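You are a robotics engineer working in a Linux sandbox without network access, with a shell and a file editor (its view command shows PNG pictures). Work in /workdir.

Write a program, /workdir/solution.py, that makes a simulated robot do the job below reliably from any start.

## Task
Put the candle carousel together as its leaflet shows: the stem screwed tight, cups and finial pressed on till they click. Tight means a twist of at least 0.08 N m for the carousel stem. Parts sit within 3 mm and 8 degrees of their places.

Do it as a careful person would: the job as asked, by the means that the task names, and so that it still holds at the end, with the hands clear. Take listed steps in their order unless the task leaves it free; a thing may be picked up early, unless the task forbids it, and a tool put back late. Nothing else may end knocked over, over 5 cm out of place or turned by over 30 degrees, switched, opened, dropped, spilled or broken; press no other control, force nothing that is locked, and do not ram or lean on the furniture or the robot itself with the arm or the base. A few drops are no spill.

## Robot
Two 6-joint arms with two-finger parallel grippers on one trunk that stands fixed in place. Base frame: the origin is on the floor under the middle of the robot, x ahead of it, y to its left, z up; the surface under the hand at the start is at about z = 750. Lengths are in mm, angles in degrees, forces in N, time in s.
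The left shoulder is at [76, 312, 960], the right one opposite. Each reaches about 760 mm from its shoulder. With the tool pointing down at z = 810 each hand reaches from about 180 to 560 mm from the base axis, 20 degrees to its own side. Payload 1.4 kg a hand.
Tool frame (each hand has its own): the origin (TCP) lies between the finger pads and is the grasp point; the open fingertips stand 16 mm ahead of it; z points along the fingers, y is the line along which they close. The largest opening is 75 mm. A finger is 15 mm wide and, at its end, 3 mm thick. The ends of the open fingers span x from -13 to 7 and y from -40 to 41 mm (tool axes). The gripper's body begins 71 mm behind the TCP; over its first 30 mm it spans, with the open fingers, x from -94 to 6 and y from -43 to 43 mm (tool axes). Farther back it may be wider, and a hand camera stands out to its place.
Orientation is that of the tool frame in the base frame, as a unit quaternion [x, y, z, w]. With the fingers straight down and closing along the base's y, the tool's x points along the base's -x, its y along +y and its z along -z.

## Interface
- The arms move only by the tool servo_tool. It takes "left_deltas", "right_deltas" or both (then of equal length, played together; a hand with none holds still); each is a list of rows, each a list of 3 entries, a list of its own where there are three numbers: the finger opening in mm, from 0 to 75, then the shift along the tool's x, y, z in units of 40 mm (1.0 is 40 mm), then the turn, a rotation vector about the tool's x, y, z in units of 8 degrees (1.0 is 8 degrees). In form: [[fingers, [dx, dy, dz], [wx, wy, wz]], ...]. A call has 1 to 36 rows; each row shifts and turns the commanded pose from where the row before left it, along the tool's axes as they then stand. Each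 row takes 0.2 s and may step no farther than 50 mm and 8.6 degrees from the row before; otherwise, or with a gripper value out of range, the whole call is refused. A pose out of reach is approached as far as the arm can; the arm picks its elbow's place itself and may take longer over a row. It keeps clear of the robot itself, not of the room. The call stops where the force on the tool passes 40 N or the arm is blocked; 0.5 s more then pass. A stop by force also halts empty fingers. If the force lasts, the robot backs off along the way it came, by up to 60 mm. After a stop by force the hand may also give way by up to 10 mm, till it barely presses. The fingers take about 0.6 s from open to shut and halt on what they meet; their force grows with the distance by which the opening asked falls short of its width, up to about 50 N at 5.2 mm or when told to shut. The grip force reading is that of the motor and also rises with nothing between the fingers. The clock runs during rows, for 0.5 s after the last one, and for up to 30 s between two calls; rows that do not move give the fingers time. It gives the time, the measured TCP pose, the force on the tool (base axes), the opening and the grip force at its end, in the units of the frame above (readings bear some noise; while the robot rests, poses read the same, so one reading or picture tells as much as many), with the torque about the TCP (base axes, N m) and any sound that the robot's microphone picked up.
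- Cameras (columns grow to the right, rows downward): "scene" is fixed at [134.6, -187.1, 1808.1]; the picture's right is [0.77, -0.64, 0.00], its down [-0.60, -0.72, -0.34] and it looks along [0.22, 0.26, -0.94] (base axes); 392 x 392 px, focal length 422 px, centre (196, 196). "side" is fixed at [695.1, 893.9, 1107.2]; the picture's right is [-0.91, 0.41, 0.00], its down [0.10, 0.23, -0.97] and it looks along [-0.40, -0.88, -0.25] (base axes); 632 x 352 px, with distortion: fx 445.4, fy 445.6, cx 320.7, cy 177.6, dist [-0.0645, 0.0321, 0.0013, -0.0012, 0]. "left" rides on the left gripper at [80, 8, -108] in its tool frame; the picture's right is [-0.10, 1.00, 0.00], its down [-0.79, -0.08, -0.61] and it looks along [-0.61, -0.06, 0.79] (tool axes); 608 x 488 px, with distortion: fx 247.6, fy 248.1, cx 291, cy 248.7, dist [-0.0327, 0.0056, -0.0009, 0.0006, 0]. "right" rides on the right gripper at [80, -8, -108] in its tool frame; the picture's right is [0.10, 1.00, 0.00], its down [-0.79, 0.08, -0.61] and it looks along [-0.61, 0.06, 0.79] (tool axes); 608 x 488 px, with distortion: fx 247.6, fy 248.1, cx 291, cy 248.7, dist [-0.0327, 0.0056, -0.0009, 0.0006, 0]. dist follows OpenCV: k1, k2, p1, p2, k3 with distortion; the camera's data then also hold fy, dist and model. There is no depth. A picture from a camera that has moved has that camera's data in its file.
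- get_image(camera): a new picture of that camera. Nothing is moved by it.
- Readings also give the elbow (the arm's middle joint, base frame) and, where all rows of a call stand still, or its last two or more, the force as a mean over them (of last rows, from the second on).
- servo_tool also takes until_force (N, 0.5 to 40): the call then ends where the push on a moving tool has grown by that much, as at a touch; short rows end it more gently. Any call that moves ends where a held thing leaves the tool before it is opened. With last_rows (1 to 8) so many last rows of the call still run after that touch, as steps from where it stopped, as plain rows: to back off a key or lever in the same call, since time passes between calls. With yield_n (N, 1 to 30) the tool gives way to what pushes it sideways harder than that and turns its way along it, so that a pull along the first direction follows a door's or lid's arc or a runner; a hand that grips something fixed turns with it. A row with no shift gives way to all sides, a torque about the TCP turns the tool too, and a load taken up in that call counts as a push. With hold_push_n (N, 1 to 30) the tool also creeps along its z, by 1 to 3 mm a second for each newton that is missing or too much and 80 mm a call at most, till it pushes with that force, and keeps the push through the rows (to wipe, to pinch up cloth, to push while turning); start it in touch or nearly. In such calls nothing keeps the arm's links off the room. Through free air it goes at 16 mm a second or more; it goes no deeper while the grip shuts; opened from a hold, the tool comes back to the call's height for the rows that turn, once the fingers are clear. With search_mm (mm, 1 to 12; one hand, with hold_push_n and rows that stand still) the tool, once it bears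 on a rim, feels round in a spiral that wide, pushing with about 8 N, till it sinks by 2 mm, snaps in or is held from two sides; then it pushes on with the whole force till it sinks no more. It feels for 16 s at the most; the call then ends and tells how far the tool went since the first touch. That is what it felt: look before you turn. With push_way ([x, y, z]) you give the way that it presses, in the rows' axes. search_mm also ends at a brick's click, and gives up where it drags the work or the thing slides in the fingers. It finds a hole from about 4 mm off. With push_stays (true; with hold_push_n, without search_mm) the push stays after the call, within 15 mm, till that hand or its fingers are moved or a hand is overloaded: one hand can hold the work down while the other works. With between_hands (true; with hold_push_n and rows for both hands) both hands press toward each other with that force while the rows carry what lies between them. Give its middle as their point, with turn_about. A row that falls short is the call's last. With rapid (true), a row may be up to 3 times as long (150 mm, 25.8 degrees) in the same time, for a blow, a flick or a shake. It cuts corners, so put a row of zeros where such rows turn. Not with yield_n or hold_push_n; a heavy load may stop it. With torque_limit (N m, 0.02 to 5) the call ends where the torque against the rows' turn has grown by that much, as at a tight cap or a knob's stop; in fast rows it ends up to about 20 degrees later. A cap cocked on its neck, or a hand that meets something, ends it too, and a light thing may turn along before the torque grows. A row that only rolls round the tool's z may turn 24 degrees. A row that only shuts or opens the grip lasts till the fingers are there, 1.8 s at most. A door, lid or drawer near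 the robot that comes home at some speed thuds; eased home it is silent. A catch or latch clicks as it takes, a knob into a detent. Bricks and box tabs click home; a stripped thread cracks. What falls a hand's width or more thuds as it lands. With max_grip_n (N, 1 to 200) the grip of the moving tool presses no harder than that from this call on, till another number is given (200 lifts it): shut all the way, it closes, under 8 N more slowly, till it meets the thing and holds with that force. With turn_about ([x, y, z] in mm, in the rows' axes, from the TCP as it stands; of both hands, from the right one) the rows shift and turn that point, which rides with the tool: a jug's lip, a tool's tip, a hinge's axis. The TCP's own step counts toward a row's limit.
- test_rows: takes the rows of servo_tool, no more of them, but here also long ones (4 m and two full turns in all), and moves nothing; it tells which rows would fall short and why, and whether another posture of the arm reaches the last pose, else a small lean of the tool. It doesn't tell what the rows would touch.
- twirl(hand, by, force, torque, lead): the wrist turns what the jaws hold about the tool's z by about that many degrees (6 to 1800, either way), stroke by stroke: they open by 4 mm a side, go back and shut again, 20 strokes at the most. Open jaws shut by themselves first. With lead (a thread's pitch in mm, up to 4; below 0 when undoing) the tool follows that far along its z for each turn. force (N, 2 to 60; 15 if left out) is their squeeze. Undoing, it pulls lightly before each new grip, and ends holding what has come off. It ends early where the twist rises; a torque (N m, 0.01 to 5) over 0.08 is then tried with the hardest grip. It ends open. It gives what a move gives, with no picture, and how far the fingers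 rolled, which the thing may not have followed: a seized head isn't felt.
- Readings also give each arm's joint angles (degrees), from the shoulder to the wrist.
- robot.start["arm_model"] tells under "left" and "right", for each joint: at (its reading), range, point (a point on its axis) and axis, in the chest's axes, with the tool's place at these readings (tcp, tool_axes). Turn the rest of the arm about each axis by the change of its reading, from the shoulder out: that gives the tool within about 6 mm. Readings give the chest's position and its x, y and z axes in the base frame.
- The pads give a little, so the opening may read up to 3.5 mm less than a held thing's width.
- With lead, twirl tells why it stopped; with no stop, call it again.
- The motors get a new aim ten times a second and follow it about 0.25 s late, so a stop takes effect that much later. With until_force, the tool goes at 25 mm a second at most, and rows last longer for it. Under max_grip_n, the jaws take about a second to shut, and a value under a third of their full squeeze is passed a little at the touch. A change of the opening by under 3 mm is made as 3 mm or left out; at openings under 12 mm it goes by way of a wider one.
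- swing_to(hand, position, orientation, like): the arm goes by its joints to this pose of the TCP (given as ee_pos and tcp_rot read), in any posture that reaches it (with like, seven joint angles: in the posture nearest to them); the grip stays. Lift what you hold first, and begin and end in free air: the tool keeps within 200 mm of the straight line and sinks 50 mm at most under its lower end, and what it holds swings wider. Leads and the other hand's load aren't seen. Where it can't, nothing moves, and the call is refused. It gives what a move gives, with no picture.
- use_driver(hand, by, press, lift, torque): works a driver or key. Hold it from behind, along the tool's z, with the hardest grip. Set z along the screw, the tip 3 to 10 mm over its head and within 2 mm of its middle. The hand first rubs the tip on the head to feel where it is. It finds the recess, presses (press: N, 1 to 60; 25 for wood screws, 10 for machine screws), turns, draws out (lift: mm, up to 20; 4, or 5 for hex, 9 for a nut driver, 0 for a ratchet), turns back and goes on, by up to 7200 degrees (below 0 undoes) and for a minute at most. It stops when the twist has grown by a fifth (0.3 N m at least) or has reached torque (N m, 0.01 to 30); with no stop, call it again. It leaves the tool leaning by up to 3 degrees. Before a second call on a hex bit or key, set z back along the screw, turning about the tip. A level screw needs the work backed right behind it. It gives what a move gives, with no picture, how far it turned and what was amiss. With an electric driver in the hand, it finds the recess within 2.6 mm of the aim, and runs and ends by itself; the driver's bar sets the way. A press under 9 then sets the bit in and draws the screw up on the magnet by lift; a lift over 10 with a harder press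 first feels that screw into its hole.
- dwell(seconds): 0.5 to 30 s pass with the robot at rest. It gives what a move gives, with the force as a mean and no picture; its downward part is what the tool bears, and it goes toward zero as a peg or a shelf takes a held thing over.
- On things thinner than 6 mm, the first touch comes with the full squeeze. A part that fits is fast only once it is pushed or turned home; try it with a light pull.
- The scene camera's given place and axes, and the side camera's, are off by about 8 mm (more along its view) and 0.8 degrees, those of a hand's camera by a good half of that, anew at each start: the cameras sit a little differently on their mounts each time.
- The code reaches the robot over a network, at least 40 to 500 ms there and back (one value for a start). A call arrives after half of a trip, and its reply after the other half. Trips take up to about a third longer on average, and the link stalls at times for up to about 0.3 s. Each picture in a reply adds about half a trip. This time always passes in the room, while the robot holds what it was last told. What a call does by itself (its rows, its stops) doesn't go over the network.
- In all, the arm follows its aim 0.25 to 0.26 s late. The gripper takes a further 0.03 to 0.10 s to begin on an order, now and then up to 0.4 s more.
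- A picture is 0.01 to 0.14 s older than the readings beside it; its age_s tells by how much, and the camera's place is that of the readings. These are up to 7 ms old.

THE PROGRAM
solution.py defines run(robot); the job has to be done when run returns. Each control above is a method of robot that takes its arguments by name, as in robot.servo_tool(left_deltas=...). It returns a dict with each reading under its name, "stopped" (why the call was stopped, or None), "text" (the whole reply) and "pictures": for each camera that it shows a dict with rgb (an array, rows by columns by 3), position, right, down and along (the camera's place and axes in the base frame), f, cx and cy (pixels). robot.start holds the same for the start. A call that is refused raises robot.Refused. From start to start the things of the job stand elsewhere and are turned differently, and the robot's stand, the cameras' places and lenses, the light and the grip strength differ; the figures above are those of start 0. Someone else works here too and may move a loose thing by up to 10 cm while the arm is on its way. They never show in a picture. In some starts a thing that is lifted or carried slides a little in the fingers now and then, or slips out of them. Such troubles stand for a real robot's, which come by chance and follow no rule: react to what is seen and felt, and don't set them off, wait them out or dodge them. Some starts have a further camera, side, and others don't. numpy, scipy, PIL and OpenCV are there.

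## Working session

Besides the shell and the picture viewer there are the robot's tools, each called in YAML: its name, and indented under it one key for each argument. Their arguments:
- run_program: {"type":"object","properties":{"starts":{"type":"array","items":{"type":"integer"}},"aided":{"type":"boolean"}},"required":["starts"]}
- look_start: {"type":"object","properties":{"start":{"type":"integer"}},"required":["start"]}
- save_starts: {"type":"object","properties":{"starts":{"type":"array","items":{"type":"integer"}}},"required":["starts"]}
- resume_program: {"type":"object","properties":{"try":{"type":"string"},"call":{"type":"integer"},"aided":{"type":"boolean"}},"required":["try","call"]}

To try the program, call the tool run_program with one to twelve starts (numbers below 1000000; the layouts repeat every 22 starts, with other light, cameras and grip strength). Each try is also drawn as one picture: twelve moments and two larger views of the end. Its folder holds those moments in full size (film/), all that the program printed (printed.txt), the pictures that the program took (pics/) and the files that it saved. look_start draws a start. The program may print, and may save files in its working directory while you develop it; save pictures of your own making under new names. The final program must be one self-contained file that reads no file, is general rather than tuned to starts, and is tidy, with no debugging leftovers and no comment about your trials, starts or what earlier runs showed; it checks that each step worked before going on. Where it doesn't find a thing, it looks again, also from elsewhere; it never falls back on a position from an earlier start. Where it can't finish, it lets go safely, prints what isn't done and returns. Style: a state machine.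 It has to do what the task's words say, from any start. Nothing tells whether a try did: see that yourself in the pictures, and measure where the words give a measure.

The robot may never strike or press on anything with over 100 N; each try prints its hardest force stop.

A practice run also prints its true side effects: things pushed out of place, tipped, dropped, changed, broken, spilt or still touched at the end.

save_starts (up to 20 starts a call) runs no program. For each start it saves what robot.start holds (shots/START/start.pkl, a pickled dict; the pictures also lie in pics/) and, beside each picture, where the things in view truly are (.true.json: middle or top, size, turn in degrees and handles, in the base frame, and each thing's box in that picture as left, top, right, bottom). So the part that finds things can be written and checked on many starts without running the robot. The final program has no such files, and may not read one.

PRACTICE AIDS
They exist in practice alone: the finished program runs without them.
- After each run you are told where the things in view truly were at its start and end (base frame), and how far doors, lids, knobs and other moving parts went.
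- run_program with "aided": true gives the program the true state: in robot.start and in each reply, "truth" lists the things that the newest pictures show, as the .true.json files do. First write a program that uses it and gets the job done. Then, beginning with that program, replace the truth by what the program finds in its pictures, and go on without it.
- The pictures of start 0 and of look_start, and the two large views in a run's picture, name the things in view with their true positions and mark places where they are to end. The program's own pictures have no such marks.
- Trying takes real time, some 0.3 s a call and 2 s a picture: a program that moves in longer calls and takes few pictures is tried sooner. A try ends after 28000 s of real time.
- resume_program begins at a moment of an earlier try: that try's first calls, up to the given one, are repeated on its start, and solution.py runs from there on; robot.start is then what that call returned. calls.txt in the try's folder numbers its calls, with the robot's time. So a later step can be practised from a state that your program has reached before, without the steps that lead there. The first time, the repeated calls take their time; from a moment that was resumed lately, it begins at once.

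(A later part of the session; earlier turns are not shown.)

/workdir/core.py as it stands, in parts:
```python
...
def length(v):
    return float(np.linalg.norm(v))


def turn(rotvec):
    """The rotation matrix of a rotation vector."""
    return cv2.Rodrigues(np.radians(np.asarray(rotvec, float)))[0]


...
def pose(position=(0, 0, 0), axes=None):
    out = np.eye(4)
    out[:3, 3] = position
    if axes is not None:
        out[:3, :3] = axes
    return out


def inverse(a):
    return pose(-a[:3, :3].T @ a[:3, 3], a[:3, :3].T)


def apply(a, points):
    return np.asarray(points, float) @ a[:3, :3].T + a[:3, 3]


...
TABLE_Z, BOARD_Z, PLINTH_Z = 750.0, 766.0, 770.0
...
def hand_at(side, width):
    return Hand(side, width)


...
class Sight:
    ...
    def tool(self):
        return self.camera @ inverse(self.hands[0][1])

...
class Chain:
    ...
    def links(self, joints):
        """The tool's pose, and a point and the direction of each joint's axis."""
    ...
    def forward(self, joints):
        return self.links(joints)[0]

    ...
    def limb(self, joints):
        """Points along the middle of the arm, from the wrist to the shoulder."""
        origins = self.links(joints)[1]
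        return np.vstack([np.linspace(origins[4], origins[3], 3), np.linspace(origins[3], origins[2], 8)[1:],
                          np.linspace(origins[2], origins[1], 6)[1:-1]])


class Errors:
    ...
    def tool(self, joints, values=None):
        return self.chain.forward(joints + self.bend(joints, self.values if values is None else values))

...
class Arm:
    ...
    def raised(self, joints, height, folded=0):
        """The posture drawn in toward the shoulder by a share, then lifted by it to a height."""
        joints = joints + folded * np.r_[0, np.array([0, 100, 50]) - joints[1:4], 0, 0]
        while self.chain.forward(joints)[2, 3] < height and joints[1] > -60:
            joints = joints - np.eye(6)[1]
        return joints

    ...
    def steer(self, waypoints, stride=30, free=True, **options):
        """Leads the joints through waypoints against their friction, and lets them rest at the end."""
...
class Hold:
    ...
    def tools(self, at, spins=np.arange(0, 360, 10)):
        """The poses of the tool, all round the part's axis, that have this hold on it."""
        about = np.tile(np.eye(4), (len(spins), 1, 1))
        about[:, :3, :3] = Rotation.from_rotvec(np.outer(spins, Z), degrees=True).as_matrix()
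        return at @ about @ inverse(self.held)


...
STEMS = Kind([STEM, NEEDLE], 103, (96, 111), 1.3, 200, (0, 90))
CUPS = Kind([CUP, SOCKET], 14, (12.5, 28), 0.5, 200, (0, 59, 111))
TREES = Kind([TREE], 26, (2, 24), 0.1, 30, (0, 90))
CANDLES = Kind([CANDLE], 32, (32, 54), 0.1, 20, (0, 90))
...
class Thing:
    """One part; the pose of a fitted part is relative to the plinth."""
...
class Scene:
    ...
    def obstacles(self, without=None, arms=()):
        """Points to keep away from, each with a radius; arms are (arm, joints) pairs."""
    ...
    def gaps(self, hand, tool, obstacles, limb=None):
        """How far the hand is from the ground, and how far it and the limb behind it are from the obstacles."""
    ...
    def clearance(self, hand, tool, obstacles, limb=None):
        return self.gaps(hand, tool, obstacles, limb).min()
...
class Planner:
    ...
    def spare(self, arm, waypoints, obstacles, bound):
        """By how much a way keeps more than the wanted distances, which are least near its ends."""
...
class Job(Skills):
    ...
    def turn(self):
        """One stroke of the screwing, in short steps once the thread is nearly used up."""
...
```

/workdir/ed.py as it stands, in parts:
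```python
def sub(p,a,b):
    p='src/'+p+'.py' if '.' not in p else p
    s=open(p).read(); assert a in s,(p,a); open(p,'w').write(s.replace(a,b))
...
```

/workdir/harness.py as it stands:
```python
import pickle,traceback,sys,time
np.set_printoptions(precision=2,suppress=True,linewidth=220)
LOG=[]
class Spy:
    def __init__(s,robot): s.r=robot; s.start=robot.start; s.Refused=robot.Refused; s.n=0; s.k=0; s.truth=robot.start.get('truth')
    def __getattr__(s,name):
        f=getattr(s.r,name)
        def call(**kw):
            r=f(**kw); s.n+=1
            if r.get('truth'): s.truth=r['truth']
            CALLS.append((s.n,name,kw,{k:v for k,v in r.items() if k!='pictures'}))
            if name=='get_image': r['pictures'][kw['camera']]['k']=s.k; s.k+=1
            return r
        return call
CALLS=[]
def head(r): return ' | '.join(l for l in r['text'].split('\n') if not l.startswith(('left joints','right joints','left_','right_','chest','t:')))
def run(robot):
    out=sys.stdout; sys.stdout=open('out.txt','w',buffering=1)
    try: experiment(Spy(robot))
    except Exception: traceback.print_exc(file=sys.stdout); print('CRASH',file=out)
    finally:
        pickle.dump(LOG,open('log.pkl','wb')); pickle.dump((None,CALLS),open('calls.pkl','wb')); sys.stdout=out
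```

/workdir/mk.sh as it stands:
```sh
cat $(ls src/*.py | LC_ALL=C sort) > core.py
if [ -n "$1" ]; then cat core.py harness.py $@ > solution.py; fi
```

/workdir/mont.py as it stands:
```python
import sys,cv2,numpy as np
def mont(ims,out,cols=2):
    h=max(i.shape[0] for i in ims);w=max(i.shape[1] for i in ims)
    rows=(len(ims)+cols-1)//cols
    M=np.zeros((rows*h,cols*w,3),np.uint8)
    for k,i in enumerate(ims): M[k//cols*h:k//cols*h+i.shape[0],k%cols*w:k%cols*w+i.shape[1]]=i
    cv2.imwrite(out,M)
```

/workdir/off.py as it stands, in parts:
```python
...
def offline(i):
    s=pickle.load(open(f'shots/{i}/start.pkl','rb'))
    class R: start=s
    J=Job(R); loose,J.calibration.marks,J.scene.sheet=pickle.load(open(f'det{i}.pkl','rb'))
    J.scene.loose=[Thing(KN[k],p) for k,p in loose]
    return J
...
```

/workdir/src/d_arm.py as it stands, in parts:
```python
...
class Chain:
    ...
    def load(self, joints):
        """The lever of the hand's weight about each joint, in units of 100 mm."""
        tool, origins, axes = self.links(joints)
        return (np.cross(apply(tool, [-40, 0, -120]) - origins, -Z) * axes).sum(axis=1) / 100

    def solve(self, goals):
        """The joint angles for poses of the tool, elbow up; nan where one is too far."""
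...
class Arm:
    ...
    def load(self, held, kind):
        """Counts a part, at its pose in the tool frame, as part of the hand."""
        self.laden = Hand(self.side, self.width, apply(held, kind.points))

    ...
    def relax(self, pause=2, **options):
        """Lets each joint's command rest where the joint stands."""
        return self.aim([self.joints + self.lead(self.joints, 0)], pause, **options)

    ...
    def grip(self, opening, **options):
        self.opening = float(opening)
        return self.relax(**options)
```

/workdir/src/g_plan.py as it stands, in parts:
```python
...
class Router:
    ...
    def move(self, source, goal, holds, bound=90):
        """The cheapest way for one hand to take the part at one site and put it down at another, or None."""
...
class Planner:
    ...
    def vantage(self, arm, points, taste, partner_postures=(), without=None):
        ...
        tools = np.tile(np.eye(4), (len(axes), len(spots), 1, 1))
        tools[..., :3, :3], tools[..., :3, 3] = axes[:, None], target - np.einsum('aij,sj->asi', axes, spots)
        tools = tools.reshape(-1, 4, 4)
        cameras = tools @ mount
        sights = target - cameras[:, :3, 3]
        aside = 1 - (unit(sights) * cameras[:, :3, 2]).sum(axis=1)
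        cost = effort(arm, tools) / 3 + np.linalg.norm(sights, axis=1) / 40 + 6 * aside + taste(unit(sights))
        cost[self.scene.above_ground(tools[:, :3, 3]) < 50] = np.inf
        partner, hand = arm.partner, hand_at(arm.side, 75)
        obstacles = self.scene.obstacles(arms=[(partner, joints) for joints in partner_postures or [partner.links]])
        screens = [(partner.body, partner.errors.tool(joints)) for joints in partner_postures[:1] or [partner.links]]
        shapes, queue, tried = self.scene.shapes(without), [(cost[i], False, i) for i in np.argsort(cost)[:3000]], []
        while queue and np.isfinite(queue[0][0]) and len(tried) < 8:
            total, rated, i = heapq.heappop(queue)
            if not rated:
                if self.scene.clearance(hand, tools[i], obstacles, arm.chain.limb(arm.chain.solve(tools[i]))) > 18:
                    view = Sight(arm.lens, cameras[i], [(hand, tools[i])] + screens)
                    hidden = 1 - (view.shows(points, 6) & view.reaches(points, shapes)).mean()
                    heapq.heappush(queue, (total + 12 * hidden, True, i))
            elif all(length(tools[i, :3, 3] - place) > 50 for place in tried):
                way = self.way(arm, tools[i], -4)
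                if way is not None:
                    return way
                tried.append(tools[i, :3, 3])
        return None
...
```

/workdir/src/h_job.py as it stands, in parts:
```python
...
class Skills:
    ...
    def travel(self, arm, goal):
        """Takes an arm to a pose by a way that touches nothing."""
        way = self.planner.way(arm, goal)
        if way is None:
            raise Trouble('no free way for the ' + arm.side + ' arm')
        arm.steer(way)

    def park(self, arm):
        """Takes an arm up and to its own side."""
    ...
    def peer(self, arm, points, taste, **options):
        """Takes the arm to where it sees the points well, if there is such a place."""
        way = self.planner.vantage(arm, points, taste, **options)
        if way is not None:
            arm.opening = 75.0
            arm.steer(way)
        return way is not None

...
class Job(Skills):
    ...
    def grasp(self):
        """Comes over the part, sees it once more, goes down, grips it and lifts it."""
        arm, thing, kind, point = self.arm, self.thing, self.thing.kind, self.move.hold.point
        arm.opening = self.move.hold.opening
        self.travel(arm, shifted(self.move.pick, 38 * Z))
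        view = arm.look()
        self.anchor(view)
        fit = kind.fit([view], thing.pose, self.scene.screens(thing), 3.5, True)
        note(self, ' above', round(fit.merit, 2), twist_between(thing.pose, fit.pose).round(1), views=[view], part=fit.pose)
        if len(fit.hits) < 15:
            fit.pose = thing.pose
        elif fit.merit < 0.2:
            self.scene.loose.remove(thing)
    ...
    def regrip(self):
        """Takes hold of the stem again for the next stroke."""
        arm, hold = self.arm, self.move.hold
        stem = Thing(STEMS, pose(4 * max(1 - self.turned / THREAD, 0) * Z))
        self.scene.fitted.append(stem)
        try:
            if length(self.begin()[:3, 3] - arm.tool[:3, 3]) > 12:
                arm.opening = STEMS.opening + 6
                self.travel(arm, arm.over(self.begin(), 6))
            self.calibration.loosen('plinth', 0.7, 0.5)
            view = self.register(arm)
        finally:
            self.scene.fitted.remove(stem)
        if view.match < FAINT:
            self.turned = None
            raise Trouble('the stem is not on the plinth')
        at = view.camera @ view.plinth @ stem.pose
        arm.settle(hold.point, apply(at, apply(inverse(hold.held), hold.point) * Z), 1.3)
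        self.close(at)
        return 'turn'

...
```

resume_program:
  try: "050_start134"
  call: 578
  aided: true

```text
start 134: the program ran to its end; ended at 1287 s after 1 calls; force stops 0; side effects: none; picture: runs/052_start134/film.png
truly, at the start (base frame, mm): carousel plinth middle [484.0, 50.0, 766.0], turned -90.0 degrees; carousel candle middle [422.0, 325.0, 798.0], turned 90.0 degrees; carousel candle middle [512.0, 325.0, 798.0], turned 90.0 degrees; carousel candle middle [422.0, 375.0, 798.0], turned 90.0 degrees; carousel candle middle [512.0, 375.0, 798.0], turned 90.0 degrees; wooden fir tree middle [507.0, -275.0, 795.0], turned -90.0 degrees; wooden fir tree middle [427.0, -225.0, 795.0], turned -90.0 degrees; vane wheel middle [467.0, -145.0, 776.0], turned -90.0 degrees; candle cup middle [429.0, 161.0, 765.0], turned 57.0 degrees; candle cup middle [492.0, 191.0, 780.0], turned 171.0 degrees; candle cup middle [427.0, 270.0, 780.0], turned 90.0 degrees; candle cup middle [507.0, 270.0, 780.0], turned 90.0 degrees; carousel stem middle [427.0, -275.0, 836.0], turned -90.0 degrees; finial middle [371.0, -253.0, 758.0], turned 169.0 degrees; trimmings board middle [467.0, -195.0, 762.0], turned -180.0 degrees; candle board middle [467.0, 295.0, 767.0], turned 0.0 degrees
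truly, at the end (base frame, mm): carousel plinth middle [529.0, 75.0, 766.0], turned -58.0 degrees; carousel candle middle [595.0, 59.0, 815.0], turned 55.0 degrees; carousel candle middle [512.0, 325.0, 798.0], turned 90.0 degrees; carousel candle middle [422.0, 375.0, 798.0], turned 90.0 degrees; carousel candle middle [512.0, 375.0, 798.0], turned 90.0 degrees; wooden fir tree middle [566.0, 16.0, 799.0], turned 36.0 degrees; wooden fir tree middle [492.0, 135.0, 799.0], turned -10.0 degrees; vane wheel middle [467.0, -145.0, 776.0], turned -90.0 degrees; candle cup middle [463.0, 91.0, 784.0], turned 151.0 degrees; candle cup middle [595.0, 60.0, 784.0], turned -146.0 degrees; candle cup middle [545.0, 141.0, 784.0], turned -66.0 degrees; candle cup middle [513.0, 9.0, 784.0], turned -49.0 degrees; carousel stem middle [529.0, 75.0, 841.0], turned 34.0 degrees; finial middle [371.0, -253.0, 758.0], turned 169.0 degrees; candle board middle [467.0, 295.0, 767.0], turned 0.0 degrees; trimmings board middle [467.0, -195.0, 762.0], turned -180.0 degrees
 0.008, 0.084]
right_wrist_force: [-0.3, 0.5, 0.7]
right_ft_torque: [0.01, 0.0, 0.02]
right_width: 74.8
right_gripper_force: 0.0
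right_joint angles: [-24.1, -2.9, 0.0, 104.3, 70.0, 85.5, -21.3]
right_elbow: [66.0, -303.0, 1224.2]
left 
{'name': 'carousel plinth', 'centre': [529.0, 75.0, 766.0], 'size': [184.0, 184.0, 33.0], 'yaw': -58.0, 'tilt': 0, 'foot_top_z': [750.0, 783.0]}
{'name': 'carousel candle', 'centre': [595.0, 59.0, 815.0], 'size': [13.0, 13.0, 65.0], 'yaw': 55.0, 'tilt': 0, 'foot_top_z': [782.0, 847.0]}
{'name': 'carousel candle', 'centre': [512.0, 325.0, 798.0], 'size': [13.0, 13.0, 65.0], 'yaw': 90.0, 'tilt': 0, 'foot_top_z': [766.0, 831.0]}
{'name': 'carousel candle', 'centre': [422.0, 375.0, 798.0], 'size': [13.0, 13.0, 65.0], 'yaw': 90.0, 'tilt': 0, 'foot_top_z': [766.0, 831.0]}
{'name': 'carousel candle', 'centre': [512.0, 375.0, 798.0], 'size': [13.0, 13.0, 65.0], 'yaw': 90.0, 'tilt': 0, 'foot_top_z': [766.0, 831.0]}
{'name': 'wooden fir tree', 'centre': [566.0, 16.0, 799.0], 'size': [26.0, 26.0, 58.0], 'yaw': 36.0, 'tilt': 0, 'foot_top_z': [770.0, 828.0]}
{'name': 'wooden fir tree', 'centre': [492.0, 135.0, 799.0], 'size': [26.0, 26.0, 58.0], 'yaw': -10.0, 'tilt': 0, 'foot_top_z': [770.0, 828.0]}
{'name': 'vane wheel', 'centre': [467.0, -145.0, 776.0], 'size': [108.0, 108.0, 21.0], 'yaw': -90.0, 'tilt': 0, 'foot_top_z': [766.0, 787.0]}
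{'name': 'candle cup', 'centre': [463.0, 91.0, 784.0], 'size': [32.0, 32.0, 28.0], 'yaw': 151.0, 'tilt': 0, 'foot_top_z': [770.0, 798.0]}
{'name': 'candle cup', 'centre': [595.0, 60.0, 784.0], 'size': [32.0, 32.0, 28.0], 'yaw': -146.0, 'tilt': 0, 'foot_top_z': [770.0, 798.0]}
{'name': 'candle cup', 'centre': [545.0, 141.0, 784.0], 'size': [32.0, 32.0, 28.0], 'yaw': -66.0, 'tilt': 0, 'foot_top_z': [770.0, 798.0]}
{'name': 'candle cup', 'centre': [513.0, 9.0, 784.0], 'size': [32.0, 32.0, 28.0], 'yaw': -49.0, 'tilt': 0, 'foot_top_z': [770.0, 798.0]}
{'name': 'carousel stem', 'centre': [529.0, 75.0, 841.0], 'size': [24.0, 24.0, 141.0], 'yaw': 34.0, 'tilt': 0, 'foot_top_z': [770.0, 911.0]}
{'name': 'finial', 'centre': [371.0, -253.0, 758.0], 'size': [16.0, 16.0, 30.0], 'yaw': 169.0, 'tilt': 90, 'foot_top_z': [747.0, 769.0]}
{'name': 'candle board', 'centre': [467.0, 295.0, 767.0], 'size': [150.0, 220.0, 34.0], 'yaw': 0.0, 'tilt': 0, 'foot_top_z': [750.0, 784.0]}
{'name': 'trimmings board', 'centre': [467.0, -195.0, 762.0], 'size': [150.0, 220.0, 24.0], 'yaw': -180.0, 'tilt': 0, 'foot_top_z': [750.0, 774.0]}
```

```bash
cd /workdir; head -c 1500 runs/052_start134/printed.txt; cat > solution.py <<'E'
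def run(robot):
    print({k: v for k, v in robot.start.items() if k.endswith(('ee_pos', 'wrist_force', 'tcp_rot', 'joint angles', 'width'))})
    r = robot.get_image(camera='scene')
    print([t for t in r.get('truth', []) if 'plinth' in t['name']])
E
```

```text
{'left_ee_pos': [420.2, 354.1, 846.1], 'left_tcp_rot': [0.609, 0.777, 0.108, -0.119], 'left_wrist_force': [1.7, -0.3, -0.6], 'left_joint angles': [5.8, 33.1, 0.0, 98.4, 53.5, 107.8, -69.7], 'right_ee_pos': [290.9, -406.4, 989.5], 'right_tcp_rot': [0.022, 0.996, 0.008, 0.084], 'right_wrist_force': [-0.3, 0.5, 0.7], 'right_joint angles': [-24.1, -2.9, 0.0, 104.3, 70.0, 85.5, -21.3]}
t: 1286.8
left_ee_pos: [420.2, 354.1, 846.1]
left_tcp_rot: [0.609, 0.777, 0.108, -0.119]
left_wrist_force: [1.7, -0.3, -0.6]
left_ft_torque: [-0.03, 0.03, 0.02]
left_width: 75.1
left_gripper_force: 0.0
left_joint angles: [5.8, 33.1, 0.0, 98.4, 53.5, 107.8, -69.7]
left_elbow: [223.0, 282.8, 1180.9]
right_ee_pos: [290.9, -406.4, 989.5]
right_tcp_rot: [0.022, 0.996, 0.008, 0.084]
right_wrist_force: [-0.3, 0.5, 0.7]
right_ft_torque: [0.01, 0.0, 0.02]
right_width: 74.8
right_gripper_force: 0.0
right_joint angles: [-24.1, -2.9, 0.0, 104.3, 70.0, 85.5, -21.3]
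right_elbow: [66.0, -303.0, 1224.2]
left 
{'name': 'carousel plinth', 'centre': [529.0, 75.0, 766.0], 'size': [184.0, 184.0, 33.0], 'yaw': -58.0, 'tilt': 0, 'foot_top_z': [750.0, 783.0]}
{'name': 'carousel candle', 'centre': [595.0, 59.0, 815.0], 'size': [13.0, 13.0, 65.0], 'yaw': 55.0, 'tilt': 0, 'foot_top_z': [782.0, 847.0]}
{'name': 'carousel candle', 'centre': [512.0, 325.0, 798.0], 'size': [13.0, 13.0, 65.0], 'yaw': 90.0, 'tilt': 0, 'foot_top_z': [766.0, 831.0]}
{'name': 'carousel candle', 'centre': [422.0, 375.0, 798.0], 'size': [13.0, 13.0, 65.
```

resume_program:
  try: "050_start134"
  call: 577
  aided: true

```text
start 134: the program ran to its end; ended at 1281 s after 1 calls; force stops 0; side effects: none; picture: runs/053_start134/film.png
truly, at the start (base frame, mm): carousel plinth middle [484.0, 50.0, 766.0], turned -90.0 degrees; carousel candle middle [422.0, 325.0, 798.0], turned 90.0 degrees; carousel candle middle [512.0, 325.0, 798.0], turned 90.0 degrees; carousel candle middle [422.0, 375.0, 798.0], turned 90.0 degrees; carousel candle middle [512.0, 375.0, 798.0], turned 90.0 degrees; wooden fir tree middle [507.0, -275.0, 795.0], turned -90.0 degrees; wooden fir tree middle [427.0, -225.0, 795.0], turned -90.0 degrees; vane wheel middle [467.0, -145.0, 776.0], turned -90.0 degrees; candle cup middle [429.0, 161.0, 765.0], turned 57.0 degrees; candle cup middle [492.0, 191.0, 780.0], turned 171.0 degrees; candle cup middle [427.0, 270.0, 780.0], turned 90.0 degrees; candle cup middle [507.0, 270.0, 780.0], turned 90.0 degrees; carousel stem middle [427.0, -275.0, 836.0], turned -90.0 degrees; finial middle [371.0, -253.0, 758.0], turned 169.0 degrees; trimmings board middle [467.0, -195.0, 762.0], turned -180.0 degrees; candle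 board middle [467.0, 295.0, 767.0], turned 0.0 degrees
truly, at the end (base frame, mm): carousel plinth middle [483.0, 51.0, 766.0], turned -91.0 degrees; carousel candle middle [530.0, 1.0, 815.0], turned 30.0 degrees; carousel candle middle [512.0, 325.0, 798.0], turned 90.0 degrees; carousel candle middle [422.0, 375.0, 798.0], turned 90.0 degrees; carousel candle middle [512.0, 375.0, 798.0], turned 90.0 degrees; wooden fir tree middle [482.0, -20.0, 799.0], turned -30.0 degrees; wooden fir tree middle [485.0, 120.0, 799.0], turned -80.0 degrees; vane wheel middle [467.0, -145.0, 776.0], turned -90.0 degrees; candle cup middle [436.0, 99.0, 784.0], turned 118.0 degrees; candle cup middle [530.0, 2.0, 784.0], turned -179.0 degrees; candle cup middle [532.0, 98.0, 784.0], turned -99.0 degrees; candle cup middle [434.0, 3.0, 784.0], turned -81.0 degrees; carousel stem middle [483.0, 51.0, 841.0], turned 1.0 degrees; finial middle [371.0, -253.0, 758.0], turned 169.0 degrees; candle carousel leaflet middle [760.0, 50.0, 883.0], turned -90.0 degrees; trimmings board middle [467.0, -195.0, 762.0], turned -180.0 degrees
{'left_ee_pos': [528.1, -5.6, 872.4], 'left_tcp_rot': [0.48, 0.828, -0.141, 0.252], 'left_wrist_force': [1.2, -0.2, 0.0], 'left_width': 24.6, 'left_joint angles': [30.4, 50.0, 0.0, 60.7, 39.2, 74.5, -25.6], 'right_ee_pos': [290.9, -406.4, 989.6], 'right_tcp_rot': [0.022, 0.996, 0.008, 0.084], 'right_wrist_force': [-0.3, 0.5, 0.7], 'right_width': 74.8, 'right_joint angles': [-24.1, -2.9, 0.0, 104.3, 70.0, 85.5, -21.3]}
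[{'name': 'carousel plinth', 'centre': [483.0, 51.0, 766.0], 'size': [184.0, 184.0, 33.0], 'yaw': -91.0, 'tilt': 0, 'foot_top_z': [750.0, 783.0]}]
```

```bash
cd /workdir; grep -n "class Hand" -A75 src/b_shapes.py; cat src/e_calib.py; cat aid.py | head -60; cat off.py | head -40
```

```text
200:class Hand:
201-    """The gripper at one opening as convex pieces in the tool frame, with the part that it carries."""
202-
203-    FINGER = [[(6.4, 16, 0, 2.5), (-6, 15, 0, 2.5), (-12, 6.5, 0, 4), (6.5, -15, 0, 7.5), (-29, -15, 0.5, 7.5)],
204-              [(6.5, -15, 0, 7.5), (-29, -15, 0.5, 7.5), (6.5, -56, 0, 26), (-56, -43, 2, 21), (-70, -56, 3, 26)]]
205-
206-    def __init__(self, side, width, load=None):
207-        self.side, self.width = side, width
208-        pieces = [np.array([(x, sign * (width / 2 + y), z) for x, z, *ys in piece for y in ys])
209-                  for piece in self.FINGER for sign in (1, -1)]
210-        half, offset = max(45, width / 2 + 26), 8 if side == 'left' else -8
211-        pieces += [box((-96, 8), (-half, half), (-54, -101)), box((-78, -11), (-33, 33), (-101, -200)),
212-                   apply(pose([80, offset, -108], turn(-Y * 38)), box((-14, 14), (-17, 17), (-26, 2))),
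213-                   box((-15, 85), (-16, 16), (-114, -144))]
214-        self.faces, points = [], [] if load is None else [load]
215-        for corners in pieces:
216-            hull = ConvexHull(corners)
217-            self.faces.append(np.unique(hull.equations.round(3), axis=0))
218-            for p, q in {tuple(sorted(pair)) for face in hull.simplices for pair in itertools.combinations(face, 2)}:
219-                points.append(np.linspace(corners[p], corners[q], int(length(corners[q] - corners[p]) / 12) + 2))
220-        self.points = np.unique(np.vstack(points).round(1), axis=0)
221-        if load is not None:
222-            ways = unit(np.delete(box((-1, 0, 1), (-1, 0, 1), (-1, 0, 1)), 13, axis=0))
223-            self.faces.append(np.c_[ways, -(load @ ways.T).max(axis=0)])
224-        self.planes = np.vstack(self.faces)
225-        self.firsts = np.cumsum([0] + [len(faces) for faces in self.faces[:-1]])
226-
227-    def distance(self, points):
228-        """At least so far each point is from the hand; below zero inside it."""
229-        return np.maximum.reduceat(self.planes[:, :3] @ points.T + self.planes[:, 3:], self.firsts).min(axis=0)
230-
231-    def hides(self, eye, points, margin):
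232-        """Which points the gripper hides from eye."""
233-        hidden = np.zeros(len(points), bool)
234-        for f in self.faces[:8]:
235-            gap, rate = f[:, :3] @ eye + f[:, 3] - margin, (points - eye) @ f[:, :3].T
236-            if gap.max() > 20:
237-                t = -gap / np.where(np.abs(rate) < 1e-9, 1e-9, rate)
238-                hidden |= np.where(rate < 0, t, 0).max(axis=1) < np.where(rate >= 0, t, 1).min(axis=1).clip(max=1)
239-        return hidden
240-
241-
242-@functools.lru_cache(maxsize=None)
243-def hand_at(side, width):
244-    return Hand(side, width)
245-
246-
# ---------------------------------------------------------------- calibration

class Calibration:
    """A Kalman filter over both arms' errors and the poses of three landmarks: the plinth and the boards."""

    NOISE = np.array([0.3, 0.3, 0.3, 0.15, 0.15, 0.1])
    SLOTS = {'left': slice(0, 18), 'right': slice(18, 36), 'plinth': slice(36, 42),
             'candle board': slice(42, 48), 'trimmings board': slice(48, 54)}

    def __init__(self, arms):
        self.arms, self.marks = arms, {}
        self.cover = np.diag(np.r_[Errors.SPREAD, Errors.SPREAD, np.tile([0, 0, 0.4, 0.05, 0.05, 0], 3)] ** 2)

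    def loosen(self, mark, shift, yaw):
        """Allows for a landmark having moved by about so much."""
        entries = self.SLOTS[mark].start + np.array([0, 1, 5])
        self.cover[entries, entries] += np.array([shift, shift, yaw], float) ** 2

    def place(self, mark, at, height):
        """Starts afresh with a landmark near a pose."""
        self.marks[mark] = pose(np.r_[at[:2, 3], height], turn(Z * bearing(at[:3, 0])))
        self.loosen(mark, 50, 20)

    def see_fingers(self, arm, views):
        """Learns the camera's mount from the open fingers in some of its pictures."""
        mount = nudged(arm.errors.mount, arm.errors.values[12:])
        fit = Fit([View(view.picture, mount) for view in views], [(Fingers(75), pose())], pose(),
                  [8, 8, 8, 0.6, 0.6, 0.6], reaches=(16, 12, 8, 5, 3, 2, 2), search=False)
        if fit.match > 0.6:
            seen = inverse(mount) @ fit.pose
            self.update(arm, 'plinth', fit.seen / len(views), 1.5 * self.NOISE,
                        lambda values, _: twist_between(pose(), nudged(arm.errors.mount, values[12:]) @ seen))

    def see(self, view, mark, fit):
        """Learns from the fit of a landmark in a view."""
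        arm, seen = view.arm, inverse(view.camera) @ fit.pose
        self.cover[self.SLOTS[arm.side], self.SLOTS[arm.side]][:6, :6] += 0.03 ** 2 * np.eye(6)
        self.update(arm, mark, fit.seen, self.NOISE * (1 if mark == 'plinth' else 2.5),
                    lambda values, at: twist_between(at, arm.errors.camera(view.links, values) @ seen))
        view.camera = arm.errors.camera(view.links)

    def update(self, arm, mark, information, noise, mismatch):
        """One step of the filter; mismatch gives the twist that the arm's errors and the landmark's pose leave."""
        own, other, steps = self.SLOTS[arm.side], self.SLOTS[mark], np.eye(len(self.cover))
        noise = np.linalg.inv(information / 4 + 1e-4 * np.eye(6)) + np.diag(noise ** 2)
        miss = lambda d: mismatch(arm.errors.values + d[own], nudged(self.marks.get(mark, pose()), d[other]))
        change, rates = np.zeros(len(steps)), np.zeros((6, len(steps)))
        for _ in range(3):
            now = miss(change)
            for i in np.r_[own, other]:
                rates[:, i] = (miss(change + 0.01 * steps[i]) - now) / 0.01
            gain = self.cover @ rates.T @ np.linalg.inv(rates @ self.cover @ rates.T + noise)
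            change = gain @ (rates @ change - now)
        keep = steps - gain @ rates
        self.cover = keep @ self.cover @ keep.T + gain @ noise @ gain.T
        for each in self.arms:
            each.errors.values = each.errors.values + change[self.SLOTS[each.side]]
        self.marks = {name: nudged(at, change[self.SLOTS[name]]) for name, at in self.marks.items()}


KIND={'carousel candle':CANDLES,'carousel stem':STEMS,'candle cup':CUPS,'wooden fir tree':TREES,'vane wheel':WHEELS,'finial':FINIALS}
def desc(m):
    if m is None: return 'NONE'
    f=lambda T:'%d/%d'%(bearing(T[:3,2]) if abs(T[2,2])<.999 else 0,angle_between(T[:3,2],-Z))
    return '%s c%.0f l%d a%d %s>%s'%(m.arm.side[0],m.cost,angle_between(m.hold.held[:3,2],-Z)*np.sign(m.hold.held[0,2]),m.hold.point[2],f(m.pick),f(m.place))
def vlog(views): return [({k:w for k,w in v.picture.items() if k!='rgb'},v.camera,[(h.side,h.width,m) for h,m in v.hands]) for v in views]
def note(job,*a,views=None,part=None,survey=None):
    r=job.robot; tr=''
    if survey is not None: LOG.append(dict(views=vlog(survey),plinth=job.scene.plinth,truth=r.start.get('truth'),marks=dict(job.calibration.marks),sheet=job.scene.sheet,loose=[(t.kind.name,t.pose) for t in job.scene.loose]))
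    if views is not None:
        K=[k for k in KIND.values() if k.name==a[1]][0] if a[0]=='check' else job.thing.kind
        LOG.append((r.n,a[0],vlog(views),K.name,part,job.scene.plinth,[(t.kind.name,t.pose) for t in job.scene.fitted]))
        T=[t for t in r.truth or [] if KIND.get(t['name']) is K]; P=[t for t in r.truth or [] if 'plinth' in t['name']]
        if T:
            t=min(T,key=lambda t:length(t['centre']-apply(part,K.middle))); tr='T %s %d %d'%([int(c) for c in t['centre']],t['yaw'],t['tilt'])
        if P: tr+=' P %s %d'%([int(c) for c in P[0]['centre'][:2]],P[0]['yaw'])
    print(r.n,*a,tr)
class Saver(pickle.Pickler):
    def persistent_id(s,o):
        if isinstance(o,Spy): return 'robot'
        if isinstance(o,type) and o.__module__==Job.__module__: return ('class',o.__name__)
        if isinstance(o,Kind): return o.name
        if isinstance(o,Step): return LEAFLET.index(o)
        if isinstance(o,np.ndarray) and o.size>100000: return 'big'
        if isinstance(o,Hand): return ('hand',o.side,o.width)
def mark(job,state):
    import io
    if state in ('choose','carry','search','recover','watch','review','press'):
        f=io.BytesIO(); Saver(f).dump({**job.__dict__,'views':[]}); LOG.append(dict(n=job.robot.n,state=state,job=f.getvalue()))
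    if state not in ('turn','regrip','enter','aim'): print(job.robot.n,'>',state,'cpu %d'%time.process_time())
    if STOP(job,state): raise SystemExit
def revive(blob,robot):
    import io
    class L(pickle.Unpickler):
        def persistent_load(s,p):
            if p=='robot': return robot
            if p=='big': return np.zeros((488,608,3),np.uint8)
            if isinstance(p,int): return LEAFLET[p]
            if isinstance(p,tuple): return globals()[p[1]] if p[0]=='class' else Hand(p[1],p[2])
            return [k for k in KIND.values() if k.name==p][0]
    job=Job.__new__(Job); job.__dict__=L(io.BytesIO(blob)).load()
    if job.arm.laden is not None: job.arm.laden=Hand(job.arm.side,job.arm.width,apply(job.held,job.thing.kind.points))
    return job
def experiment(robot):
    try: Job(robot).run()
    except SystemExit: pass
    print('end cpu',time.process_time())
STOP=lambda job,state:False
from dbg import *
import json,glob
KN={k.name:k for k in (STEMS,CUPS,TREES,CANDLES,WHEELS,FINIALS)}
def offline(i):
    s=pickle.load(open(f'shots/{i}/start.pkl','rb'))
    class R: start=s
    J=Job(R); loose,J.calibration.marks,J.scene.sheet=pickle.load(open(f'det{i}.pkl','rb'))
    J.scene.loose=[Thing(KN[k],p) for k,p in loose]
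    return J
def desc(m):
    if m is None: return 'NONE'
    f=lambda T:'%d/%d'%(bearing(T[:3,2]) if abs(T[2,2])<.999 else 0,angle_between(T[:3,2],-Z))
    return '%s c%.0f l%d a%d %s>%s'%(m.arm.side[0],m.cost,angle_between(m.hold.held[:3,2],-Z)*np.sign(m.hold.held[0,2]),m.hold.point[2],f(m.pick),f(m.place))
```

```bash
cd /workdir; export OMP_NUM_THREADS=1; sh mk.sh; cat dbg.py | head -20; cat > t90.py <<'E'
from off import *
J=offline(2); S=J.scene; S.loose=[]
J.calibration.marks['plinth']=pose([483,51,PLINTH_Z],turn(Z*-91))
P=S.plinth
def loc(p,z=0): return pose(apply(inverse(P),np.array([p[0],p[1],PLINTH_Z+z])))
S.fitted=[Thing(STEMS,pose())]+[Thing(CUPS,loc(p)) for p in ((436,99),(530,2),(532,98),(434,3))]+[Thing(TREES,loc(p)) for p in ((482,-20),(485,120))]+[Thing(CANDLES,loc((530,1),12.5))]
L,R=J.arms
R.links=np.array([-24.1,-2.9,104.3,70,85.5,-21.3]); L.links=np.array([30.4,50,60.7,39.2,74.5,-25.6]); L.width=24.6
end=np.array([5.8,33.1,98.4,53.5,107.8,-69.7])
print(L.tool[:3,3],L.chain.forward(L.links)[:3,3],L.errors.tool(end)[:3,3])
obs=S.obstacles(arms=[(R,R.links)])
start=L.links
ways=[('direct',[end])]
for folded,height in itertools.product((0,),range(830,1080,35)):
    ways.append((height,[L.raised(start,height),L.raised(start,height,folded),L.raised(end,height,folded),L.raised(end,height),end]))
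for n,w in ways:
    rows=0; last=start; path=[]
    for j in w:
        c=int(max(length(L.chain.forward(j)[:3,3]-L.chain.forward(last)[:3,3])/30,np.abs(j-last).max()/5)+1); rows+=c
        path+=list(np.linspace(last,j,4*c+1)[1:]); last=j
    g=[[S.gaps(hand_at('left',wd),L.errors.tool(j),obs,L.chain.limb(j))[1] for j in [start]+path] for wd in (25,75)]
    print(n,'rows',rows,'spare',round(J.planner.spare(L,[start]+w,obs,-99),1),'min gap 25/75',np.min(g,axis=1).round(1),'at',np.argmin(g,axis=1)/4,'start',np.array(g)[:,0].round(1))
E
python t90.py
```

```text
from core import *
from mont import mont
import pickle,time
np.set_printoptions(precision=2,suppress=True,linewidth=200)
def readcam(p): return pose(p['position'],Rotation.from_matrix(np.array([p['right'],p['down'],p['along']]).T).as_matrix())
def draw(view,placed,half=None,scale=None,size=450,centre=None):
    O=[(s,view.outline(s,a,placed)) for s,a in placed]; O=[(s,o) for s,o in O if o is not None]
    if not O: return np.zeros((size,size,3),np.uint8)
    uv=np.vstack([o[2] for _,o in O]); c=(uv.min(0)+uv.max(0))/2 if centre is None else np.array(centre)
    half=half or max(np.ptp(uv,axis=0).max()/2+10,20); k=size/(2*half)
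    M=np.array([[-k,0,size/2+k*c[0]],[0,-k,size/2+k*c[1]]])
    im=cv2.warpAffine((255*(view.rgb/255)**0.8).astype(np.uint8)[...,::-1].copy(),M,(size,size),flags=cv2.INTER_CUBIC)
    for s,(P,N,uv,ac,sc) in O:
        off,cl=view.edges(uv,ac,s.colour,2)
        for q,o,w in zip(uv,off,cl):
            cv2.circle(im,tuple(int(v) for v in np.round((M@np.r_[q,1])*16)),18,(0,255,0) if w>.25 and abs(o)<1 else (255,0,255),-1,cv2.LINE_AA,4)
    return im
[526.98  -4.09 866.24] [528.38  -4.94 872.22] [419.65 354.07 843.67]
direct rows 13 spare -16.8 min gap 25/75 [-10.1 -10.1] at [1.75 1.75] start [ 5.5 20.9]
830 rows 17 spare -16.8 min gap 25/75 [-10.1 -10.1] at [3.75 3.75] start [ 5.5 20.9]
865 rows 17 spare -13.8 min gap 25/75 [-6.4 -9.8] at [3.75 4.5 ] start [ 5.5 20.9]
900 rows 19 spare 3.7 min gap 25/75 [ 5.5 -6.1] at [0.   4.25] start [ 5.5 20.9]
935 rows 22 spare 14.8 min gap 25/75 [ 5.5 12.6] at [0.   6.25] start [ 5.5 20.9]
970 rows 24 spare 14.1 min gap 25/75 [ 5.5 20.9] at [0. 0.] start [ 5.5 20.9]
1005 rows 26 spare 14.8 min gap 25/75 [ 5.5 20.9] at [0. 0.] start [ 5.5 20.9]
1040 rows 28 spare 14.4 min gap 25/75 [ 5.5 20.9] at [0. 0.] start [ 5.5 20.9]
1075 rows 30 spare 15.5 min gap 25/75 [ 5.5 20.9] at [0. 0.] start [ 5.5 20.9]
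```

```bash
cd /workdir; export OMP_NUM_THREADS=1; cat >> t90.py <<'E'
import copy
class Rec:
    Refused=Exception
    def servo_tool(s,**kw):
        s.rows=kw['left_deltas']; raise SystemExit
L.joints=L.links.copy(); L.aimed=L.joints; L.measured=L.command=L.chain.forward(L.joints); L.robot=Rec(); L.moves=0
try: L.steer(dict(ways)[900])
except SystemExit: pass
rows=[[r[0],[round(float(v),4) for v in r[1]],[round(float(v),4) for v in r[2]]] for r in L.robot.rows]
print(len(rows))
for name,w in (('wide',75.0),('narrow',25.0)):
    open(f'p_{name}.py','w').write('''ROWS=%r
def run(robot):
    r=robot.servo_tool(left_deltas=[[%r]+row[1:] for row in ROWS])
    print(r['left_ee_pos'],r['left_width'],r['stopped'],r.get('heard'))
    r = robot.get_image(camera='scene')
    print([t for t in r.get('truth', []) if 'plinth' in t['name']])
'''%(rows,w))
E
python t90.py | tail -1; cp p_wide.py solution.py
```

```text
25
```

resume_program:
  try: "050_start134"
  call: 577
  aided: true

```text
start 134: the program ran to its end; ended at 1287 s after 2 calls; force stops 0; side effects: none; picture: runs/054_start134/film.png
truly, at the start (base frame, mm): carousel plinth middle [484.0, 50.0, 766.0], turned -90.0 degrees; carousel candle middle [422.0, 325.0, 798.0], turned 90.0 degrees; carousel candle middle [512.0, 325.0, 798.0], turned 90.0 degrees; carousel candle middle [422.0, 375.0, 798.0], turned 90.0 degrees; carousel candle middle [512.0, 375.0, 798.0], turned 90.0 degrees; wooden fir tree middle [507.0, -275.0, 795.0], turned -90.0 degrees; wooden fir tree middle [427.0, -225.0, 795.0], turned -90.0 degrees; vane wheel middle [467.0, -145.0, 776.0], turned -90.0 degrees; candle cup middle [429.0, 161.0, 765.0], turned 57.0 degrees; candle cup middle [492.0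, 191.0, 780.0], turned 171.0 degrees; candle cup middle [427.0, 270.0, 780.0], turned 90.0 degrees; candle cup middle [507.0, 270.0, 780.0], turned 90.0 degrees; carousel stem middle [427.0, -275.0, 836.0], turned -90.0 degrees; finial middle [371.0, -253.0, 758.0], turned 169.0 degrees; trimmings board middle [467.0, -195.0, 762.0], turned -180.0 degrees; candle board middle [467.0, 295.0, 767.0], turned 0.0 degrees
truly, at the end (base frame, mm): carousel plinth middle [542.0, 92.0, 766.0], turned -48.0 degrees; carousel candle middle [611.0, 89.0, 815.0], turned 50.0 degrees; carousel candle middle [512.0, 326.0, 798.0], turned 90.0 degrees; carousel candle middle [422.0, 375.0, 798.0], turned 90.0 degrees; carousel candle middle [512.0, 376.0, 798.0], turned 90.0 degrees; wooden fir tree middle [589.0, 40.0, 799.0], turned 63.0 degrees; wooden fir tree middle [495.0, 144.0, 799.0], turned 71.0 degrees; vane wheel middle [467.0, -145.0, 776.0], turned -90.0 degrees; candle cup middle [475.0, 96.0, 784.0], turned 161.0 degrees; candle cup middle [610.0, 89.0, 784.0], turned -136.0 degrees; candle cup middle [546.0, 160.0, 784.0], turned -56.0 degrees; candle cup middle [539.0, 25.0, 784.0], turned -38.0 degrees; carousel stem middle [542.0, 92.0, 841.0], turned 44.0 degrees; finial middle [371.0, -253.0, 758.0], turned 169.0 degrees; candle board middle [467.0, 295.0, 767.0], turned 0.0 degrees; trimmings board middle [467.0, -195.0, 762.0], turned -180.0 degrees
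[416.2, 355.1, 845.0] 75.1 None thud
[{'name': 'carousel plinth', 'centre': [542.0, 92.0, 766.0], 'size': [184.0, 184.0, 33.0], 'yaw': -48.0, 'tilt': 0, 'foot_top_z': [750.0, 783.0]}]
```

```bash
cd /workdir; cp p_narrow.py solution.py
```

```text
(no output)
```

resume_program:
  try: "050_start134"
  call: 577
  aided: true

```text
start 134: the program ran to its end; ended at 1287 s after 2 calls; force stops 0; side effects: none; picture: runs/055_start134/film.png
truly, at the start (base frame, mm): carousel plinth middle [484.0, 50.0, 766.0], turned -90.0 degrees; carousel candle middle [422.0, 325.0, 798.0], turned 90.0 degrees; carousel candle middle [512.0, 325.0, 798.0], turned 90.0 degrees; carousel candle middle [422.0, 375.0, 798.0], turned 90.0 degrees; carousel candle middle [512.0, 375.0, 798.0], turned 90.0 degrees; wooden fir tree middle [507.0, -275.0, 795.0], turned -90.0 degrees; wooden fir tree middle [427.0, -225.0, 795.0], turned -90.0 degrees; vane wheel middle [467.0, -145.0, 776.0], turned -90.0 degrees; candle cup middle [429.0, 161.0, 765.0], turned 57.0 degrees; candle cup middle [492.0, 191.0, 780.0], turned 171.0 degrees; candle cup middle [427.0, 270.0, 780.0], turned 90.0 degrees; candle cup middle [507.0, 270.0, 780.0], turned 90.0 degrees; carousel stem middle [427.0, -275.0, 836.0], turned -90.0 degrees; finial middle [371.0, -253.0, 758.0], turned 169.0 degrees; trimmings board middle [467.0, -195.0, 762.0], turned -180.0 degrees; candle board middle [467.0, 295.0, 767.0], turned 0.0 degrees
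truly, at the end (base frame, mm): carousel plinth middle [483.0, 51.0, 766.0], turned -91.0 degrees; carousel candle middle [530.0, 1.0, 815.0], turned 30.0 degrees; carousel candle middle [512.0, 325.0, 798.0], turned 90.0 degrees; carousel candle middle [422.0, 375.0, 798.0], turned 90.0 degrees; carousel candle middle [512.0, 375.0, 798.0], turned 90.0 degrees; wooden fir tree middle [482.0, -20.0, 799.0], turned -30.0 degrees; wooden fir tree middle [485.0, 120.0, 799.0], turned -80.0 degrees; vane wheel middle [467.0, -145.0, 776.0], turned -90.0 degrees; candle cup middle [436.0, 99.0, 784.0], turned 118.0 degrees; candle cup middle [530.0, 2.0, 784.0], turned -179.0 degrees; candle cup middle [532.0, 98.0, 784.0], turned -99.0 degrees; candle cup middle [434.0, 3.0, 784.0], turned -81.0 degrees; carousel stem middle [483.0, 51.0, 841.0], turned 1.0 degrees; finial middle [371.0, -253.0, 758.0], turned 169.0 degrees; candle board middle [467.0, 295.0, 767.0], turned 0.0 degrees; trimmings board middle [467.0, -195.0, 762.0], turned -180.0 degrees
[414.7, 355.1, 842.7] 24.6 None None
[{'name': 'carousel plinth', 'centre': [483.0, 51.0, 766.0], 'size': [184.0, 184.0, 33.0], 'yaw': -91.0, 'tilt': 0, 'foot_top_z': [750.0, 783.0]}]
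```

```bash
cd /workdir; export OMP_NUM_THREADS=1; cat ed.py; python - <<'E'
from ed import *
sub('src/d_arm.py','''        self.opening = float(opening)
        return self.relax(**options)
''','''        self.opening = float(opening)
        return self.relax(**options)

    def spread(self, opening):
        """Sets the empty fingers while the arm rests, since its ways are planned for the fingers as they stand."""
        if opening != self.opening:
            self.grip(opening, pause=5)
''')
sub('src/h_job.py','''            arm.opening = 75.0
            arm.steer(way)
''','''            arm.steer(way)
            arm.spread(75)
''')
sub('src/h_job.py','''        arm.opening = self.move.hold.opening
        self.travel(''','''        arm.spread(self.move.hold.opening)
        self.travel(''')
sub('src/h_job.py','''                arm.opening = STEMS.opening + 6
''','''                arm.spread(STEMS.opening + 6)
''')
sub('src/g_plan.py','''        partner, hand = arm.partner, hand_at(arm.side, 75)
''','''        partner, hand, shut = arm.partner, hand_at(arm.side, 75), hand_at(arm.side, 0)
''')
sub('src/g_plan.py','''                if self.scene.clearance(hand, tools[i], obstacles, arm.chain.limb(arm.chain.solve(tools[i]))) > 18:
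''','''                limb = arm.chain.limb(arm.chain.solve(tools[i]))
                if all(self.scene.clearance(each, tools[i], obstacles, limb) > 18 for each in (hand, shut)):
''')
E
grep -n "\.opening" src/*.py | cut -c1-170; python - <<'E'
import pickle,glob,collections
for f in sorted(glob.glob('runs/*/calls.pkl')):
    try: C=pickle.load(open(f,'rb'))[1]
    except Exception as e: continue
    h=[(c[0],c[3].get('heard')) for c in C if 'thud' in str(c[3].get('heard'))]
    if h and f>'runs/025': print(f,h[:8])
E
```

```text
def sub(p,a,b):
    p='src/'+p+'.py' if '.' not in p else p
    s=open(p).read(); assert a in s,(p,a); open(p,'w').write(s.replace(a,b))
def between(p,a,b,new):
    p='src/'+p+'.py' if '.' not in p else p
    s=open(p).read(); i=s.index(a); j=s.index(b,i+1) if b else len(s); open(p,'w').write(s[:i]+new+s[j:])
src/d_arm.py:151:        self.opening, self.weight, self.moves, self.clicked = 75.0, 0.0, 0, False
src/d_arm.py:236:                rows.append([self.opening, list(step[:3, 3] / 40), list(rotvec(step[:3, :3]) / 8)])
src/d_arm.py:364:        self.opening = float(opening)
src/d_arm.py:369:        if opening != self.opening:
src/f_scene.py:10:        self.held, self.point, self.opening, self.cost, self.crude = held, point, opening, cost, crude
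src/f_scene.py:32:        self.middle, self.opening = Z * middle, round(self.width) + 12
src/f_scene.py:43:            hold = Hold(pose(point - axes[:, 2] * height, axes), point, self.opening)
src/g_plan.py:43:        lowest = tools[:, 2, :3] @ hand_at(arm.side, hold.opening).points[::4].T + tools[:, 2, 3:]
src/g_plan.py:70:        hand, best = hand_at(arm.side, hold.opening), (np.inf, None)
src/h_job.py:74:        return (2.5 if hold.crude else self.thing.kind.width - 5) < self.arm.width < hold.opening - 9
src/h_job.py:283:        self.arm.grip(self.move.hold.opening + wider)
src/h_job.py:450:        arm.spread(self.move.hold.opening)
src/h_job.py:482:        hold = Hold(self.held, planned.point, planned.opening, 0, planned.crude)
src/h_job.py:673:                arm.spread(STEMS.opening + 6)
src/h_job.py:757:        arm.grip(max(arm.width, self.move.hold.opening if self.move else 0))
src/h_job.py:765:        self.move = self.move._replace(hold=Hold(self.held, hold.point, hold.opening, 0, True))
runs/032_start55/calls.pkl [(691, 'thud')]
runs/034_start59/calls.pkl [(46, 'thud, thud')]
runs/035_start61/calls.pkl [(1018, 'thud'), (1148, 'thud'), (1440, 'thud')]
runs/035_start62/calls.pkl [(634, 'thud'), (1072, 'thud')]
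runs/035_start63/calls.pkl [(347, 'thud'), (463, 'thud'), (601, 'thud'), (887, 'thud'), (1004, 'thud'), (1066, 'thud')]
runs/038_start103/calls.pkl [(727, 'thud')]
runs/045_start131/calls.pkl [(905, 'thud')]
```

```bash
cd /workdir; for p in "032_start55 691" "034_start59 46" "035_start62 634" "035_start62 1072" "038_start103 727" "045_start131 905"; do set -- $p; echo "== $1 $2"; awk -v n=$2 '($1+0>=n-6 && $1+0<=n+6) || (last>=n-6 && last<=n+6 && $1+0==0) {print substr($0,1,190)} $1+0>0 {last=$1+0}' runs/$1/out.txt | head -9; done
```

```text
== 032_start55 691
689 grip 1.2 14.3 29.5 
690 > carry cpu 211
carry: stopped in row 10 (left hand): the held thing left the tool; the commanded pose is now the measured one
691 > recover cpu 211
695 > search cpu 211
== 034_start59 46
41 grip 1.5 22.9 54.9 
42 > carry cpu 43
45 DROP stem [ 472. -386.  807.] 
carry: test drop
45 > recover cpu 43
49 > search cpu 43
== 035_start62 634
631 grip 1.2 25.0 27.2 
632 > carry cpu 179
635 DROP tree [ 519. -168.  864.] 13.0 
carry: test drop
635 > recover cpu 179
639 > search cpu 179
== 035_start62 1072
1069 grip 0.9 14.8 58.8 
1070 > carry cpu 385
1073 DROP finial [346. -45. 874.] 0.0 
carry: test drop
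1073 > recover cpu 385
1077 > search cpu 385
== 038_start103 727
722 > carry cpu 247
carry: stopped in row 15 (right hand): the held thing left the tool; the commanded pose is now the measured one
724 > recover cpu 247
728 > search cpu 247
733 anchor candle board 0.7 [ 2.5 11.1 -2.   0.  -0.1 -1.2] 
== 045_start131 905
900  target finial 0.0 [ 0.2  0.3 -0.   0.  -0.   0.3] T [275, -467, 918] 7 0 P [275, -467] 169
900 > search cpu 248
904 anchor trimmings board 0.06 [-3.8 -0.  -2.2  0.1 -0.1 -0.3] 
908 anchor trimmings board 0.0 [-0.3  1.4 -0.5  0.  -0.  -0.1] 
908 found finial 0.69 [ 312. -167.  758.] 90 
908 > choose cpu 250
908 choose finial [ 312. -167.  758.] 90 r c55 l59 a13 43/30>93/59 seat 55 
908 > sight cpu 252
910  target finial 0.75 [-0.6 -4.4  1.8 -0.5  0.6 -0.1] T [310, -171, 758] 134 90 P [246, -454] 166
```

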